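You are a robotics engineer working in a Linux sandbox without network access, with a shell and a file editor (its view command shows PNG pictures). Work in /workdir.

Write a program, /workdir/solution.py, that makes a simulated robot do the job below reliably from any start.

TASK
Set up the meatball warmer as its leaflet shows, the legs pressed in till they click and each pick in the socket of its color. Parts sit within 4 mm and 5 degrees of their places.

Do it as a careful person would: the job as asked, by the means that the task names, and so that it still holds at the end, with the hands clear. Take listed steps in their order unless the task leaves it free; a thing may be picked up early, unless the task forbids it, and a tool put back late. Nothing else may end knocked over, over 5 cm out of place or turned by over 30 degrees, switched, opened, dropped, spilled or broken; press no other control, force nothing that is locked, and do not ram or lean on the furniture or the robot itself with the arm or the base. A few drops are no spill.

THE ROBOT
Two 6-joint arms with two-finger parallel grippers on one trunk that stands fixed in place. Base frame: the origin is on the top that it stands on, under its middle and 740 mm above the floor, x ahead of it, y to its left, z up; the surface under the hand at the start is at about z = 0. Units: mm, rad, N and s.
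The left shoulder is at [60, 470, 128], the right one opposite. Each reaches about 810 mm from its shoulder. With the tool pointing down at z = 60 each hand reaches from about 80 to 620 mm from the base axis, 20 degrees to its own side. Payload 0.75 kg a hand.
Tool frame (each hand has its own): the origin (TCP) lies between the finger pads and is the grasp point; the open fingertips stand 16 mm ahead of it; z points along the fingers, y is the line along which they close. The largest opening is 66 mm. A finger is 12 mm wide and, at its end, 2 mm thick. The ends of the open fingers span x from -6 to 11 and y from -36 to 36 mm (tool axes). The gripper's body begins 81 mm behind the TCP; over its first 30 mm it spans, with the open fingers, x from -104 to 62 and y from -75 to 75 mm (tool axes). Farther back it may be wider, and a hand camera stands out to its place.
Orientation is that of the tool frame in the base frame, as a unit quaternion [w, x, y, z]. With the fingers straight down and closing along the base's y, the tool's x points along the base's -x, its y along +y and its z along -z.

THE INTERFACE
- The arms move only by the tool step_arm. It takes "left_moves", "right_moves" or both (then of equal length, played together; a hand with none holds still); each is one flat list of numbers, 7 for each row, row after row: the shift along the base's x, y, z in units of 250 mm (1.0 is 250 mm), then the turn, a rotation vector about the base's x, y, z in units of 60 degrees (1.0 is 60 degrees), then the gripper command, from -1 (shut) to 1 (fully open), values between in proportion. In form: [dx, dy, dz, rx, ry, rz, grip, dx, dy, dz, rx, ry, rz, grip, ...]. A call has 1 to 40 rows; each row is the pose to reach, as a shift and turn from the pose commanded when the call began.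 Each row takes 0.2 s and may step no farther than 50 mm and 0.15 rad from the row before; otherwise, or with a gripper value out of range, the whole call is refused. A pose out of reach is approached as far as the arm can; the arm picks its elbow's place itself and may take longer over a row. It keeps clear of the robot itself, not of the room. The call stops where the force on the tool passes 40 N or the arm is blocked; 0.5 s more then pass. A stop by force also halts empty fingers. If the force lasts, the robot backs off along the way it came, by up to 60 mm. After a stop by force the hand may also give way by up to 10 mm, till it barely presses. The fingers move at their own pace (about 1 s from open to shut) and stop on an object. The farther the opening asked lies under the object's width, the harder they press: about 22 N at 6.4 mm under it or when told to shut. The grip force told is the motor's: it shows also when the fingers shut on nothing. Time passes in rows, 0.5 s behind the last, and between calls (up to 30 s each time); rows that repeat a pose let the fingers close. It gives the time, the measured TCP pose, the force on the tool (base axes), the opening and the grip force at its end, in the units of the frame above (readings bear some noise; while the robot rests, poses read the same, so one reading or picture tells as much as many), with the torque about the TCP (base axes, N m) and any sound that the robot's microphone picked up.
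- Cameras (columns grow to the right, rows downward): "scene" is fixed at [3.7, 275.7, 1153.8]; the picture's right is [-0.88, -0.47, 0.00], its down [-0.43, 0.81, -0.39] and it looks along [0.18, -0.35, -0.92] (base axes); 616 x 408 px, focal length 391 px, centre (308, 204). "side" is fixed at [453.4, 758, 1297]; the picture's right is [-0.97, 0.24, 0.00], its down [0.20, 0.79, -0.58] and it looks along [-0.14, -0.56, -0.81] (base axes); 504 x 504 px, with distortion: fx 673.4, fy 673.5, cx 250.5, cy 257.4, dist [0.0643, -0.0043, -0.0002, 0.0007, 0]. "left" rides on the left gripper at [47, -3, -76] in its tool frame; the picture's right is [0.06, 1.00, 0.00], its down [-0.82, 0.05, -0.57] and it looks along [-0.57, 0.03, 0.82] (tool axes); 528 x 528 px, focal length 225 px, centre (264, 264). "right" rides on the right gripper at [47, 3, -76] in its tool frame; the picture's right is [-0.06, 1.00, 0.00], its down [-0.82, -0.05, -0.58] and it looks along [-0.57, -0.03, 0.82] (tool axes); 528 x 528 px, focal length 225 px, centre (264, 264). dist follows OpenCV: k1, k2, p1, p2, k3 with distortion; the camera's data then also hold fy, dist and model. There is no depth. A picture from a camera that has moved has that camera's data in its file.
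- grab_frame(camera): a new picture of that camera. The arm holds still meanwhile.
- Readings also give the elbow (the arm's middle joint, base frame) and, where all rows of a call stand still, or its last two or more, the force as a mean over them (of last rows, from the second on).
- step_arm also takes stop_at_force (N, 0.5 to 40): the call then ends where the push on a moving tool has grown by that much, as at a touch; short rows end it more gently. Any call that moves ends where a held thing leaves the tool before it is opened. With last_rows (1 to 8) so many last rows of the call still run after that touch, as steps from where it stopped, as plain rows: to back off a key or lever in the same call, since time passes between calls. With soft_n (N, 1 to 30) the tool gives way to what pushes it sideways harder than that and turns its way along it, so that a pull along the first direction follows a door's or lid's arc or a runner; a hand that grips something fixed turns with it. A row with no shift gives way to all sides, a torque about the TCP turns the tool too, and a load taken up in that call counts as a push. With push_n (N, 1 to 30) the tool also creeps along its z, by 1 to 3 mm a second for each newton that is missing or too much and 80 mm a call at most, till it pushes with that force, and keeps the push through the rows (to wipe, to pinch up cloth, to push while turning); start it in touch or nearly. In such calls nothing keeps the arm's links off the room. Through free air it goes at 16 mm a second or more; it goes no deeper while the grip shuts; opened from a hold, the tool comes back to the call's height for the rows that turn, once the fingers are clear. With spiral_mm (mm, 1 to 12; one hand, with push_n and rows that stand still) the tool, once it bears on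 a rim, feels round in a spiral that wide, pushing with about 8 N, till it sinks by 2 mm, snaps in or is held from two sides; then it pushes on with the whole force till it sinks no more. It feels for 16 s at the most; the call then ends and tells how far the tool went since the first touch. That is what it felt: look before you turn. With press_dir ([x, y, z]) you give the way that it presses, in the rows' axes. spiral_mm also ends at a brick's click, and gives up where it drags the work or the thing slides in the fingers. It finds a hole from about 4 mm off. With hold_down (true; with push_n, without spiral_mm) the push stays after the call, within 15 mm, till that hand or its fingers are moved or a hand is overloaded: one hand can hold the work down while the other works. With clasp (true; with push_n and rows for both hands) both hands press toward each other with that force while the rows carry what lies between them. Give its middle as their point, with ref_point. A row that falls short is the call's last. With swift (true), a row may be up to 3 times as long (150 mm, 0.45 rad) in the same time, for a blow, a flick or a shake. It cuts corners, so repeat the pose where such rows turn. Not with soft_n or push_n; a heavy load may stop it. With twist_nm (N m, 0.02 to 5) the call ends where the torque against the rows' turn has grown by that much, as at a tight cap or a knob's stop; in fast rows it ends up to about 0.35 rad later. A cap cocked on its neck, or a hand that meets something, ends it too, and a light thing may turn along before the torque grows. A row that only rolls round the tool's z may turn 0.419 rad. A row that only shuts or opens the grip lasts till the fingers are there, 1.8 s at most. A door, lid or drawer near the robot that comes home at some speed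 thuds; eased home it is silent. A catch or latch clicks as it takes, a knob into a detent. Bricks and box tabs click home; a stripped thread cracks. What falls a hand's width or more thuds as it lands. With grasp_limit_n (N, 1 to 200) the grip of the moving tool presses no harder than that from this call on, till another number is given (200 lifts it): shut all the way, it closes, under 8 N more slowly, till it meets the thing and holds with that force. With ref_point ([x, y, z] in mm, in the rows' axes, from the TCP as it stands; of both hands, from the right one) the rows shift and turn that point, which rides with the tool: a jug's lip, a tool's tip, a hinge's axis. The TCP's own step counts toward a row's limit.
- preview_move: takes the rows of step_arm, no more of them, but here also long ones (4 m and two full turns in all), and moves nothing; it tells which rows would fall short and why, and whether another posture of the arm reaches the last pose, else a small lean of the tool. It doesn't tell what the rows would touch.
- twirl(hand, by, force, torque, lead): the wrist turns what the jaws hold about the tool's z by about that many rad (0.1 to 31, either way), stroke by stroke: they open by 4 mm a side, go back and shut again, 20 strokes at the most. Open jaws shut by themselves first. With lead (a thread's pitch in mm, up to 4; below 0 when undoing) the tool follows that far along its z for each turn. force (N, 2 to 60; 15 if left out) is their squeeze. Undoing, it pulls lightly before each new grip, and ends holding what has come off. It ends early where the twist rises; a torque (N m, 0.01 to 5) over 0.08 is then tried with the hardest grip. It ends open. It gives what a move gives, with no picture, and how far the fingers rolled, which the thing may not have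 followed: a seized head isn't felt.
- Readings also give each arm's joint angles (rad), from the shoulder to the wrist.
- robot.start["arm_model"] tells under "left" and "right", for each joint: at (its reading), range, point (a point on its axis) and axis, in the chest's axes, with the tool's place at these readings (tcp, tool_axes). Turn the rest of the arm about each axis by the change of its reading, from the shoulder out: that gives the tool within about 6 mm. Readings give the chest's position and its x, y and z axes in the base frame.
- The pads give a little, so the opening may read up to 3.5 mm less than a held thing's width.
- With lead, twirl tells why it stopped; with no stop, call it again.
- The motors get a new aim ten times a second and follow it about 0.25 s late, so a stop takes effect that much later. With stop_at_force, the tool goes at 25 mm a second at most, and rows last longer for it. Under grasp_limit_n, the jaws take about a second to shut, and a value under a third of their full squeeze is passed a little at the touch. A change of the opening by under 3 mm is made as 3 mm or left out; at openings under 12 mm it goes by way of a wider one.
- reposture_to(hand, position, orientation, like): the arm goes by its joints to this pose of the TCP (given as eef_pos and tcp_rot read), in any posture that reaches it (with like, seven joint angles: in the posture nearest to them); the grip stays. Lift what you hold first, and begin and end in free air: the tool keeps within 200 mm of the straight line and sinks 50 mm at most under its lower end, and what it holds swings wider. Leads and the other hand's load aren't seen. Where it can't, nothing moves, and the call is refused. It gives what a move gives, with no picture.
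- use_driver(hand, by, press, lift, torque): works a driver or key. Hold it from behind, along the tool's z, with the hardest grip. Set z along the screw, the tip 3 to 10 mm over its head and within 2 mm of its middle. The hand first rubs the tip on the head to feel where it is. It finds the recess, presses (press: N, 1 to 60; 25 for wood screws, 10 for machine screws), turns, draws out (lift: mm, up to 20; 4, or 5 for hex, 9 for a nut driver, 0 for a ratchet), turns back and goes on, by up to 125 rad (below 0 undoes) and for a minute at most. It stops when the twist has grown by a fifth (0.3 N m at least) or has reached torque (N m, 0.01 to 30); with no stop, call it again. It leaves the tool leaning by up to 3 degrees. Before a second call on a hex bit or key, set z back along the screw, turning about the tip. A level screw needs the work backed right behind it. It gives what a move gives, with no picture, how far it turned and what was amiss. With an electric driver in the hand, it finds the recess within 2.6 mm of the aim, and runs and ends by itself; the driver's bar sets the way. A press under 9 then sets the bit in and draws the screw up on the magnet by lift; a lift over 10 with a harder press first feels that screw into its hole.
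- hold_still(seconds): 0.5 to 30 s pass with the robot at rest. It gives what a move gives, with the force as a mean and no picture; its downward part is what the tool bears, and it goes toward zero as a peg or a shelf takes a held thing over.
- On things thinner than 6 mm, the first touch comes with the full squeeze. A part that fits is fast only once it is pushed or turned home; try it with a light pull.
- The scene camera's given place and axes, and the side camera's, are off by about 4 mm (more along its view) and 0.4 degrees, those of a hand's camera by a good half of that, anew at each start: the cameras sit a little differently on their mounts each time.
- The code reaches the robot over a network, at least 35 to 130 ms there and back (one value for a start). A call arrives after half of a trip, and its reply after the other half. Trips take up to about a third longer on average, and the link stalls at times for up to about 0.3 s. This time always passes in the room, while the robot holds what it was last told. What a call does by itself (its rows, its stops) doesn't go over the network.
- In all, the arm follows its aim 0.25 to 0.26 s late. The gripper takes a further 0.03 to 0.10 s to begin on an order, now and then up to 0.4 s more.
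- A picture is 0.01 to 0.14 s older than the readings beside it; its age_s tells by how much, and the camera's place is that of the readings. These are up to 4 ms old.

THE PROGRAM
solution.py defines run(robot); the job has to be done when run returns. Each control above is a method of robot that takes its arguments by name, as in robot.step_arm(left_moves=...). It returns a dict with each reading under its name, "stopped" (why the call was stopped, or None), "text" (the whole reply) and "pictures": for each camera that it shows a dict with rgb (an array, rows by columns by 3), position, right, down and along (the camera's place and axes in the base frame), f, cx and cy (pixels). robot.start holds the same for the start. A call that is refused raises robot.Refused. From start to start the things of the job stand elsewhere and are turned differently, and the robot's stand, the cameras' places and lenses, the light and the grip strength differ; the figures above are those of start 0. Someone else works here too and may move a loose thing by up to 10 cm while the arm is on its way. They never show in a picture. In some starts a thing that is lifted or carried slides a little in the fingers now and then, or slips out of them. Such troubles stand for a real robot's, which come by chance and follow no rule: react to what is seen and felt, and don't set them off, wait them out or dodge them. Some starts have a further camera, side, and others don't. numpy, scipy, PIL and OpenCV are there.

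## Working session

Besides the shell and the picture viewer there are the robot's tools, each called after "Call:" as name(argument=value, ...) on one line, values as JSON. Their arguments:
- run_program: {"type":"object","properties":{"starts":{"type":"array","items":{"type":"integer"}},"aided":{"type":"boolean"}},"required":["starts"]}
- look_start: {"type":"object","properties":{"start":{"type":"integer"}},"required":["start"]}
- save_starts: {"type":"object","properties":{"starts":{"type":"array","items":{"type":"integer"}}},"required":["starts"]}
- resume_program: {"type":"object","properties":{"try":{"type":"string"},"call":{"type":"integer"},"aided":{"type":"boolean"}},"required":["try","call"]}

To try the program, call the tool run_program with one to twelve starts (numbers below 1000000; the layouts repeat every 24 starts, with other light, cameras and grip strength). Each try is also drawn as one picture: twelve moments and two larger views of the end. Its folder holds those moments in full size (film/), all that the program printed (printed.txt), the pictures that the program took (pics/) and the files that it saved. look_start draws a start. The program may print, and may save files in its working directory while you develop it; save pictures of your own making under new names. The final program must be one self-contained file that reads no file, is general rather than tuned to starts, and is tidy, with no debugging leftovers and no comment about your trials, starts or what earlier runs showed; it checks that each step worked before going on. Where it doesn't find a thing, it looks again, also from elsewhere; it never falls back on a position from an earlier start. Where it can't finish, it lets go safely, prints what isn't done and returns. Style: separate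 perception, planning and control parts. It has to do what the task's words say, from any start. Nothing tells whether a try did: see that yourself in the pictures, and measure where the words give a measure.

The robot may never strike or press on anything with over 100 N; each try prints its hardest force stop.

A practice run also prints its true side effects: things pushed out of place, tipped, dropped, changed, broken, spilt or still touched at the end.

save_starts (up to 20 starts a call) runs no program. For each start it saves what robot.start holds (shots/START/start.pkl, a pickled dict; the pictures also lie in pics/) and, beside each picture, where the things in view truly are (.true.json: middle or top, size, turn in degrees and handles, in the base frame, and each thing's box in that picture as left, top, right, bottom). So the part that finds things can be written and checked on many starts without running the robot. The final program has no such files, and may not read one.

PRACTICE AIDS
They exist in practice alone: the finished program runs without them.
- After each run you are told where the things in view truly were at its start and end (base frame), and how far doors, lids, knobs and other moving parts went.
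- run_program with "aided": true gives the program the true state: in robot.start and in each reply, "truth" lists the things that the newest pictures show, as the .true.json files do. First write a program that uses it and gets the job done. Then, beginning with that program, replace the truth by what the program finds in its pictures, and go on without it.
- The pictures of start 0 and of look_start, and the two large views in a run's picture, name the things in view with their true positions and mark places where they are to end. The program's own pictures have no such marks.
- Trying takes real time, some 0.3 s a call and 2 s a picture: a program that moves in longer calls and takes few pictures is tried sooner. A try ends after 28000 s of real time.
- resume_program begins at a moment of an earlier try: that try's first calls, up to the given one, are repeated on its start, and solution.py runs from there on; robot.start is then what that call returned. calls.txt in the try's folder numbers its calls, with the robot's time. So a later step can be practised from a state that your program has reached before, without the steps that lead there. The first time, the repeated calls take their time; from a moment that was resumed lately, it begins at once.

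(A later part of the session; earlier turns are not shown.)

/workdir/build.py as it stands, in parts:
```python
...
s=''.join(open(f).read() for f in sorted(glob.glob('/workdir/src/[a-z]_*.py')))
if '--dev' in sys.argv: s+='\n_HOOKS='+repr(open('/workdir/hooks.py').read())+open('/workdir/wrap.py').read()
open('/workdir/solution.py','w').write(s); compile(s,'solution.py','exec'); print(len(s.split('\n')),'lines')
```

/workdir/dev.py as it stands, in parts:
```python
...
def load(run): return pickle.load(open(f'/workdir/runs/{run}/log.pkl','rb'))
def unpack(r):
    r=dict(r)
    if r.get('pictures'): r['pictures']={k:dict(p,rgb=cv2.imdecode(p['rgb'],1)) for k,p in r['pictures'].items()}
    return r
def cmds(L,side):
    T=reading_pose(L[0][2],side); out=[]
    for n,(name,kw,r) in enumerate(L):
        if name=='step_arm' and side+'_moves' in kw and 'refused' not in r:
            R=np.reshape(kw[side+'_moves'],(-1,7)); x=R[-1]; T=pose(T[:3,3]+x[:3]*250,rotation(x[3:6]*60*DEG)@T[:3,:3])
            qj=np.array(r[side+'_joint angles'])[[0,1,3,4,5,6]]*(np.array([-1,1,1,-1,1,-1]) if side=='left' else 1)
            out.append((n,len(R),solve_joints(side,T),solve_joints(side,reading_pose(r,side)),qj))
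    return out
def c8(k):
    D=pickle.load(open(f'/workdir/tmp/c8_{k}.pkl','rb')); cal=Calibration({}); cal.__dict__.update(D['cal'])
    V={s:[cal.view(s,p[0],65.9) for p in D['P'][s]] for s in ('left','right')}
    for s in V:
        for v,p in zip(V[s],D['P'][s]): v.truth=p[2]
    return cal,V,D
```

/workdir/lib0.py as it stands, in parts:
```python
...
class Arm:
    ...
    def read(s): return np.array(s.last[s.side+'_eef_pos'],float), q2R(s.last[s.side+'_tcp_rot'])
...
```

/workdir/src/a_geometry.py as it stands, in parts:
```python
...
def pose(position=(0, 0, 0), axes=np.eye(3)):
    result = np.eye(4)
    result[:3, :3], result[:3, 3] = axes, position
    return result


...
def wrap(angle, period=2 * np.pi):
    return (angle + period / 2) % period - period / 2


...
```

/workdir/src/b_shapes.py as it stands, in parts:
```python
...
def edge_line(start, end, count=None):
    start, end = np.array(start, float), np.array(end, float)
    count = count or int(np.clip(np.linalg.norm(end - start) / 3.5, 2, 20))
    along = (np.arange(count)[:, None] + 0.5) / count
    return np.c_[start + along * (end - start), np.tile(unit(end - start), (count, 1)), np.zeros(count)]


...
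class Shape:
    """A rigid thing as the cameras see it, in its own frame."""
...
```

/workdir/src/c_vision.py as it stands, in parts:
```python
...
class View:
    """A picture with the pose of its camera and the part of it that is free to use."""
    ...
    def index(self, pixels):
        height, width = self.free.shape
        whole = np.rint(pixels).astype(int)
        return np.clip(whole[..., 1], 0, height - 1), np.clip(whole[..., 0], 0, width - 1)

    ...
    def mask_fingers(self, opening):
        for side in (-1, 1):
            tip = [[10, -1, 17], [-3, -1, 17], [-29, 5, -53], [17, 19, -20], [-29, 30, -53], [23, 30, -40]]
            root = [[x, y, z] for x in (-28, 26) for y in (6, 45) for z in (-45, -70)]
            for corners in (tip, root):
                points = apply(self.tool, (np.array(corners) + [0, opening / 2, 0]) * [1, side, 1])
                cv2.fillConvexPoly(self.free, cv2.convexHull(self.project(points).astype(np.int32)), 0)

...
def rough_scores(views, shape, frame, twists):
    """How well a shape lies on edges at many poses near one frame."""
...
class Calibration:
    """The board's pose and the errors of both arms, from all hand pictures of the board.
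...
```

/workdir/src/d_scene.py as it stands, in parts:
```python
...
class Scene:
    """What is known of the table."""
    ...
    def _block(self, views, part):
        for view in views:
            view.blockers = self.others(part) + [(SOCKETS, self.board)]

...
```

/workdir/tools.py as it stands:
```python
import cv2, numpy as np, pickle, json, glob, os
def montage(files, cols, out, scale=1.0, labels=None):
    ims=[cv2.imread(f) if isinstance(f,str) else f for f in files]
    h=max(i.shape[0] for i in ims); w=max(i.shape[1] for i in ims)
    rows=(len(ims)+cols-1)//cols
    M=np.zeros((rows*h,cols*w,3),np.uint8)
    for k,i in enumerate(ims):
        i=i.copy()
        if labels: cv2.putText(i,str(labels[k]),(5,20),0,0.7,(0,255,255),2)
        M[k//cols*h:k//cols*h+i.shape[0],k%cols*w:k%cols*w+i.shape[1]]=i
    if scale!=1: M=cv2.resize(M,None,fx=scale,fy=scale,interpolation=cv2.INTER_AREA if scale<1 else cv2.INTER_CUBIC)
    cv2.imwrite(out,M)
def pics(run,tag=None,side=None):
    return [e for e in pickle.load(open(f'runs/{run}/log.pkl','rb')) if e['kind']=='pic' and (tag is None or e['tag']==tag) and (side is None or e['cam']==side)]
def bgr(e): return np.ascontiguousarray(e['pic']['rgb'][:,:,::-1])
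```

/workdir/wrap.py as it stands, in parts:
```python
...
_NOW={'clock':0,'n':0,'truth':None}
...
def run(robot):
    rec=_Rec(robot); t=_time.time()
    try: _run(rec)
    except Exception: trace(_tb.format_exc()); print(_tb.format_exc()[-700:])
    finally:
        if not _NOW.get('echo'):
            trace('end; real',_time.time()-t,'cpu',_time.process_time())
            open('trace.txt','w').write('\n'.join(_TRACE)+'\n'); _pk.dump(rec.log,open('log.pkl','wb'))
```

View /workdir/runs/011_start4/film.png

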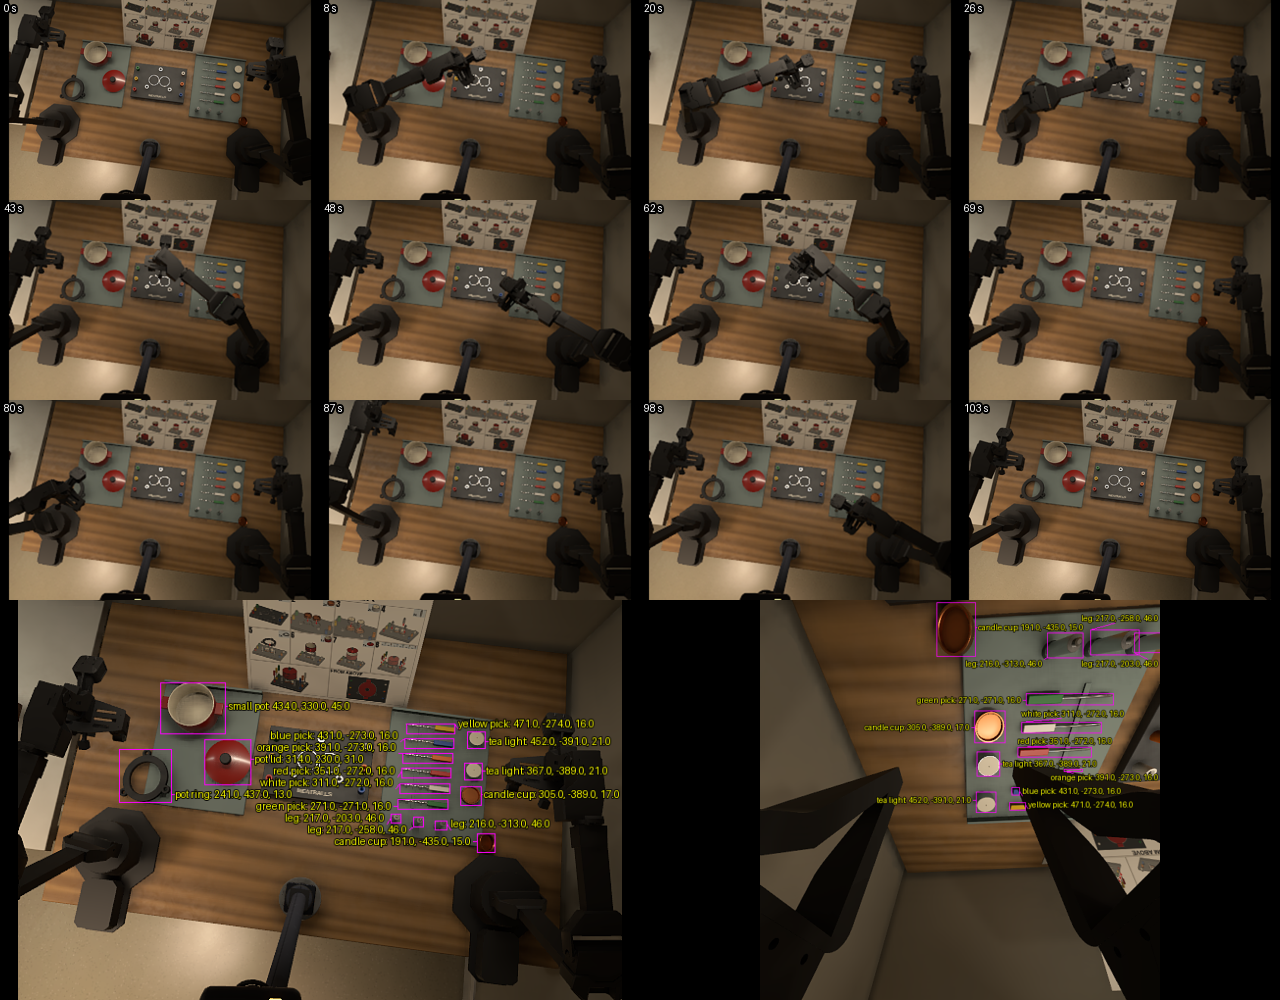

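```bash
cd /workdir; python3 - <<'E'
from dev import *
L=load('011_start4'); r=L[82][2]; print(r['text'][:900]); print(cmds(L,'right')[-2][2:4])
for run in ('011_start0','011_start1','008_start4','008_start8'):
    L=load(run); E=np.array([r['right_elbow'] for n,k,r in L if n=='step_arm']); print(run,E[E[:,1].argsort()[:3]].tolist())
L=load('011_start0'); ims=[]
for n in (105,108,119,154,176,179):
    name,kw,r=L[n]; ims.append(unpack(r)['pictures'][kw['camera']]['rgb'][:,:,::-1])
print(ims[-1][200:215:5,264][:,::-1])
montage(ims,3,'tmp/m.png')
E
grep -v "search" runs/011_start1/trace.txt | cut -c1-150 | grep -v preview | sed -n 5,40p
```

```text
clock: 100.3
left_eef_pos: [288.3, 436.1, 234.3]
left_tcp_rot: [0.008, 0.024, 1.0, -0.009]
left_force: [1.8, -0.6, 2.4]
left_moment: [0.0, 0.21, -0.02]
left_width: 66.0
left_gripper_force: 0.1
left_joint angles: [0.134, -0.436, 0.0, 1.976, 0.016, 1.583, 0.087]
left_elbow: [-12.1, 480.1, 425.0]
right_eef_pos: [151.6, -324.7, 213.7]
right_tcp_rot: [-0.05, -0.279, 0.959, -0.016]
right_force: [-2.4, -2.9, -3.1]
right_moment: [-0.18, 0.16, 0.03]
right_width: 66.0
right_gripper_force: 0.0
right_joint angles: [0.963, -0.56, 0.0, 2.136, 0.038, 1.663, 0.398]
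right_elbow: [-2.0, -559.0, 414.1]
right joints allow a turn about the tool's z of: [2.618, -3.316]
the right upper arm leant on something, up to 43 N
chest position: [-0.1, -0.0, 128.1]
chest axes: [[1.0, -0.0001, 0.0], [0.0001, 1.0, 0.0], [0.0, 0.0, 1.0]]
hardest press of base, trunk or arm so far: 42 N
stops so far: 1
stopped in row 10 (ri
(array([ 0.9 , -0.64,  2.15,  0.04,  1.67,  0.41]), array([ 0.96, -0.56,  2.14,  0.04,  1.66,  0.4 ]))
011_start0 [[-16.9, -579.2, 403.1], [-16.9, -562.0, 410.1], [-40.8, -522.9, 411.9]]
011_start1 [[-15.0, -575.2, 404.9], [-124.1, -537.7, 362.0], [-126.1, -536.0, 362.0]]
008_start4 [[-95.0, -517.1, 387.2], [38.0, -516.1, 430.0], [-13.0, -480.0, 424.9]]
008_start8 [[-93.0, -524.1, 387.0], [39.2, -517.2, 430.0], [-17.0, -482.1, 423.9]]
[[67 60 48]
 [66 60 49]
 [42 35 25]]
  92  107.6 found pot[403. 340.  45.] lid[300. 224.  30.] ring[234. 343.  14.]
  92  107.6 found cup[ 318. -438.   17.] light[ 393. -438.   21.] cup[ 225. -488.   10.] light[ 465. -437.   21.] leg[ 227. -364.   45.] leg[ 226. -25
  98  144.5       measure candle cup 2 merit 0.63 moved [0.  0.2 0.4] [ 1.1  1.4 -9.7]
  98  144.5 LOCATED candle cup right [ -25.1 -390.    10.2] tilt [-0.2 -0.2] yaw -11.22
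  98  144.5   plan right 2.63 grasp 4 to [347. -21.  20.] [0. 0. 1.] q [ 0.1 -0.1  2.4  0.   0.9  0. ]
 101  148.3       measure candle cup 3 merit 0.64 moved [ 0.  -0.1  0.1] [-0.  -0.4 -1.1]
 101  148.3       measure candle cup 1 merit 0.59 moved [ 0.3 -0.1 -0. ] [0.2 0.9 0. ]
 105  153.3     home_in 3 [ 0.7 -0.6  2.6] [ 0.1 -0.2  0.2]
 108  156.9     grips True 44.90
 109  158.7   TAKEN candle cup width 44.90 in hand [ 0.4 -0.  -0.7 -0.1  0.   0.1]
 112  166.7       register [-0.2 -0.2  0.3] [-0.  -0.1 -0. ]
 112  166.7       measure candle cup 1 merit 0.63 moved [ 0.2 -1.1  0.6] [-0.1  1.2 -0. ]
 112  166.7       measure candle cup 1 merit 0.63 moved [ 0.3 -1.2  0.8] [-0.1  1.4 -0. ]
 112  166.7     load [ 1.5  0.1 -1.2 -0.   1.2  0.1] width 44.90 q [ 1.   0.7  1.1  0.   1.4 -0.8]
 116  171.4     home_in 4 [-0.1 -0.5 -0.5] [-0.1 -0.1 -0. ]
 118  173.2     lower True 2 [-0.1  0.1  1.9] F [-1.2  1.1  6.5]
 121  178.2   PUT
 125  184.7       register [ 0.1 -0.5 -0.1] [ 0.1 -0.  -0.1]
 128  188.9       register [-0.1 -0.3  0. ] [ 0.  -0.1 -0.1]
 128  188.9       measure candle cup 2 merit 0.67 moved [ 0.7 -0.3 -0.7] [-0.4  0.2 -5.3]
 128  188.9 LOCATED candle cup right [ 8.8 27.  20.9] tilt [-0.3 -0.1] yaw 99.76
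 128  188.9 DONE candle cup 0.47
 134  200.1       measure candle cup 2 merit 0.39 moved [ 0.   1.  -1.2] [ 17.7 -11.9   6.8]
 140  208.5 found cup[ 226. -488.   11.]
 140  208.5 TROUBLE in locate the candle cup is not where it was
 146  217.4       measure candle cup 2 merit 0.39 moved [-1.1 -0.3  2.5] [-2.1  2.4 -0.8]
 148  221.9     travel option 1
 152  225.8 found cup[ 225. -488.   13.]
 152  225.8 TROUBLE in locate the candle cup is not where it was
 158  234.9       measure candle cup 2 merit 0.53 moved [0.2 0.5 0. ] [26.8 16.2  3.7]
 158  234.9 LOCATED candle cup right [-118.6 -436.1    7.2] tilt [ -1.1 -21.6] yaw 3.89
 158  234.9   plan right 2.80 grasp 6 to [347.5 -75.   20. ] [0. 0. 1.] q [-0.4 -0.4  2.7  0.2  0.9  1. ]
 170  234.9 TROUBLE in travel the right arm finds no way
 170  234.9 TROUBLE in take the right arm finds no way
 176  245.3       measure candle cup 2 merit 0.59 moved [-0.6 -0.5  0.9] [ -0.8   2.3 -11.5]
 176  245.3 LOCATED candle cup right [-119.6 -436.6    8.1] tilt [  1.2 -20.8] yaw -5.95
```

View /workdir/tmp/m.png

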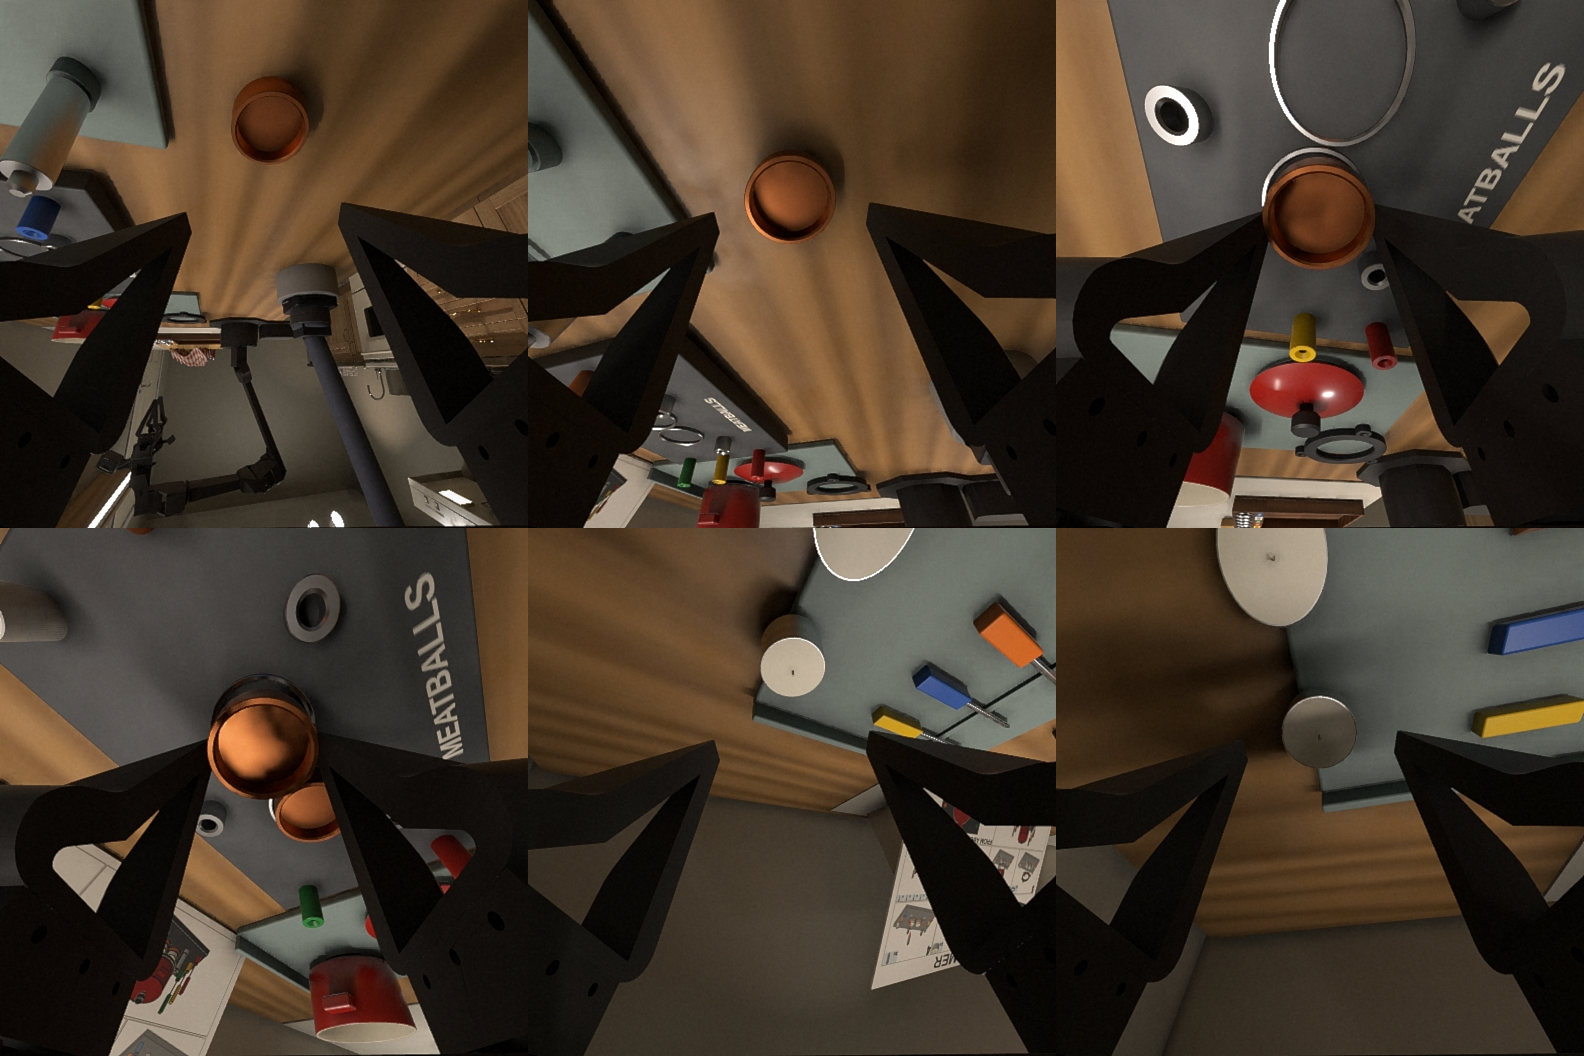

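```bash
cd /workdir; cat > tmp/wall.py <<'E'
import sys; sys.path.insert(0,'/workdir')
from dev import *
for k in range(12):
    cal,V,D=c8(k); out=[]
    for nm,sh,ax,rng,views in (('right',Shape([edge_line([-100,0,0],[200,0,0],60)]),1,np.arange(-760,-520,2.),V['right'][7:]),('far',Shape([edge_line([0,-550,0],[0,-280,0],60)]),0,np.arange(200,450,2.),V['right'][7:]),('left',Shape([edge_line([-100,0,0],[200,0,0],60)]),1,np.arange(520,800,2.),V['left'][7:])):
        sc=[]
        for d in rng:
            f=cal.board()@pose(np.eye(3)[ax]*d); sc.append(rough_scores(views,sh,f,np.zeros((1,6)))[0])
        out.append('%s %d (%.2f)'%(nm,rng[np.argmax(sc)],max(sc)))
    print(k,cal.values[:2],*out)
E
python3 tmp/wall.py
cat > replay.py <<'E'
"""re-creates the views and states that a run's program had, from the dumps in views.pkl"""
E
python3 - <<'E'
s=open('/workdir/hooks.py').read()
s+='''
_DUMP=[]
_m=Scene.measure
def _measure(s,p,V,f,d,pivot=None):
    r=_m(s,p,V,f,d,pivot)
    if not _NOW.get('quiet'): _DUMP.append(dict(n=_NOW['n'],part=str(p),index=s.parts.index(p),prior=f,doubt=d,pivot=pivot,frame=r[0],merit=r[1],board=s.board,frames=[q.frame for q in s.parts],trays=s.trays,views=[dict(n=v.n,camera=v.camera,tool=v.tool,opening=v.opening,grey=v.grey,side=v.side,correction=v.correction) for v in V]))
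    return r
Scene.measure=_measure
_v=Calibration.view
def _view(s,side,picture,opening):
    v=_v(s,side,picture,opening); v.n=_NOW['n']; v.opening=opening; return v
Calibration.view=_view
'''
open('/workdir/hooks.py','w').write(s)
s=open('/workdir/wrap.py').read().replace("_pk.dump(rec.log,open('log.pkl','wb'))","_pk.dump(rec.log,open('log.pkl','wb')); _pk.dump(_DUMP,open('dump.pkl','wb'))")
open('/workdir/wrap.py','w').write(s)
s=open('/workdir/dev.py').read()
s+='''
_L={}
def dump(run): return pickle.load(open(f'/workdir/runs/{run}/dump.pkl','rb'))
def restore(run,d):
    if run not in _L: _L.clear(); _L[run]=load(run)
    class C:
        def board(s): return d['board']
    sc=Scene(C()); sc.trays=d['trays']
    for p,f in zip(sc.parts,d['frames']): p.frame=f
    V=[]
    for e in d['views']:
        v=View(unpack(_L[run][e['n']][2])['pictures'][e['side']],e['camera']); v.tool=e['tool']; v.grey=e['grey']; v.side=e['side']; v.mask_fingers(e['opening']); v.truth=_L[run][e['n']][2].get('truth'); V.append(v)
    p=sc.parts[d['index']]; sc._block(V,p)
    return sc,p,V
'''
open('/workdir/dev.py','w').write(s)
E
python3 - <<'E'
import sys; sys.path.insert(0,'/workdir')
from dev import *
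ims=[]
for run,ns in (('011_start0',(108,119,154)),('011_start1',(101,112,134))):
    L=load(run)
    for n in ns:
        name,kw,r=L[n]; im=unpack(r)['pictures'][kw['camera']]['rgb'][:,:,::-1]; y=50 if n==134 else 135
        ims.append(cv2.resize((255*(im[y:y+150,189:339]/255.)**.7).astype(np.uint8),None,fx=3.5,fy=3.5,interpolation=cv2.INTER_CUBIC))
montage(ims,3,'/workdir/tmp/m.png')
E
```

```text
0 [332.88 -51.36] right -626 (0.33) far 396 (0.60) left 650 (0.69)
1 [339.71 -48.29] right -628 (0.35) far 400 (0.60) left 652 (0.69)
2 [333.21 -47.73] right -628 (0.37) far 398 (0.60) left 650 (0.68)
3 [337.04 -54.68] right -630 (0.34) far 400 (0.62) left 650 (0.69)
4 [334.85   1.89] right -628 (0.41) far 402 (0.61) left 650 (0.65)
5 [332.22 -50.61] right -628 (0.36) far 400 (0.63) left 650 (0.69)
6 [337.86 -52.84] right -626 (0.35) far 396 (0.61) left 650 (0.70)
7 [336.79 -47.59] right -628 (0.34) far 396 (0.57) left 650 (0.69)
8 [344.08  -7.47] right -626 (0.38) far 388 (0.56) left 654 (0.64)
9 [337.04 -51.03] right -628 (0.34) far 394 (0.59) left 652 (0.70)
10 [331.07 -50.06] right -628 (0.34) far 398 (0.61) left 650 (0.67)
11 [341.15 -53.96] right -626 (0.38) far 398 (0.64) left 652 (0.67)
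```

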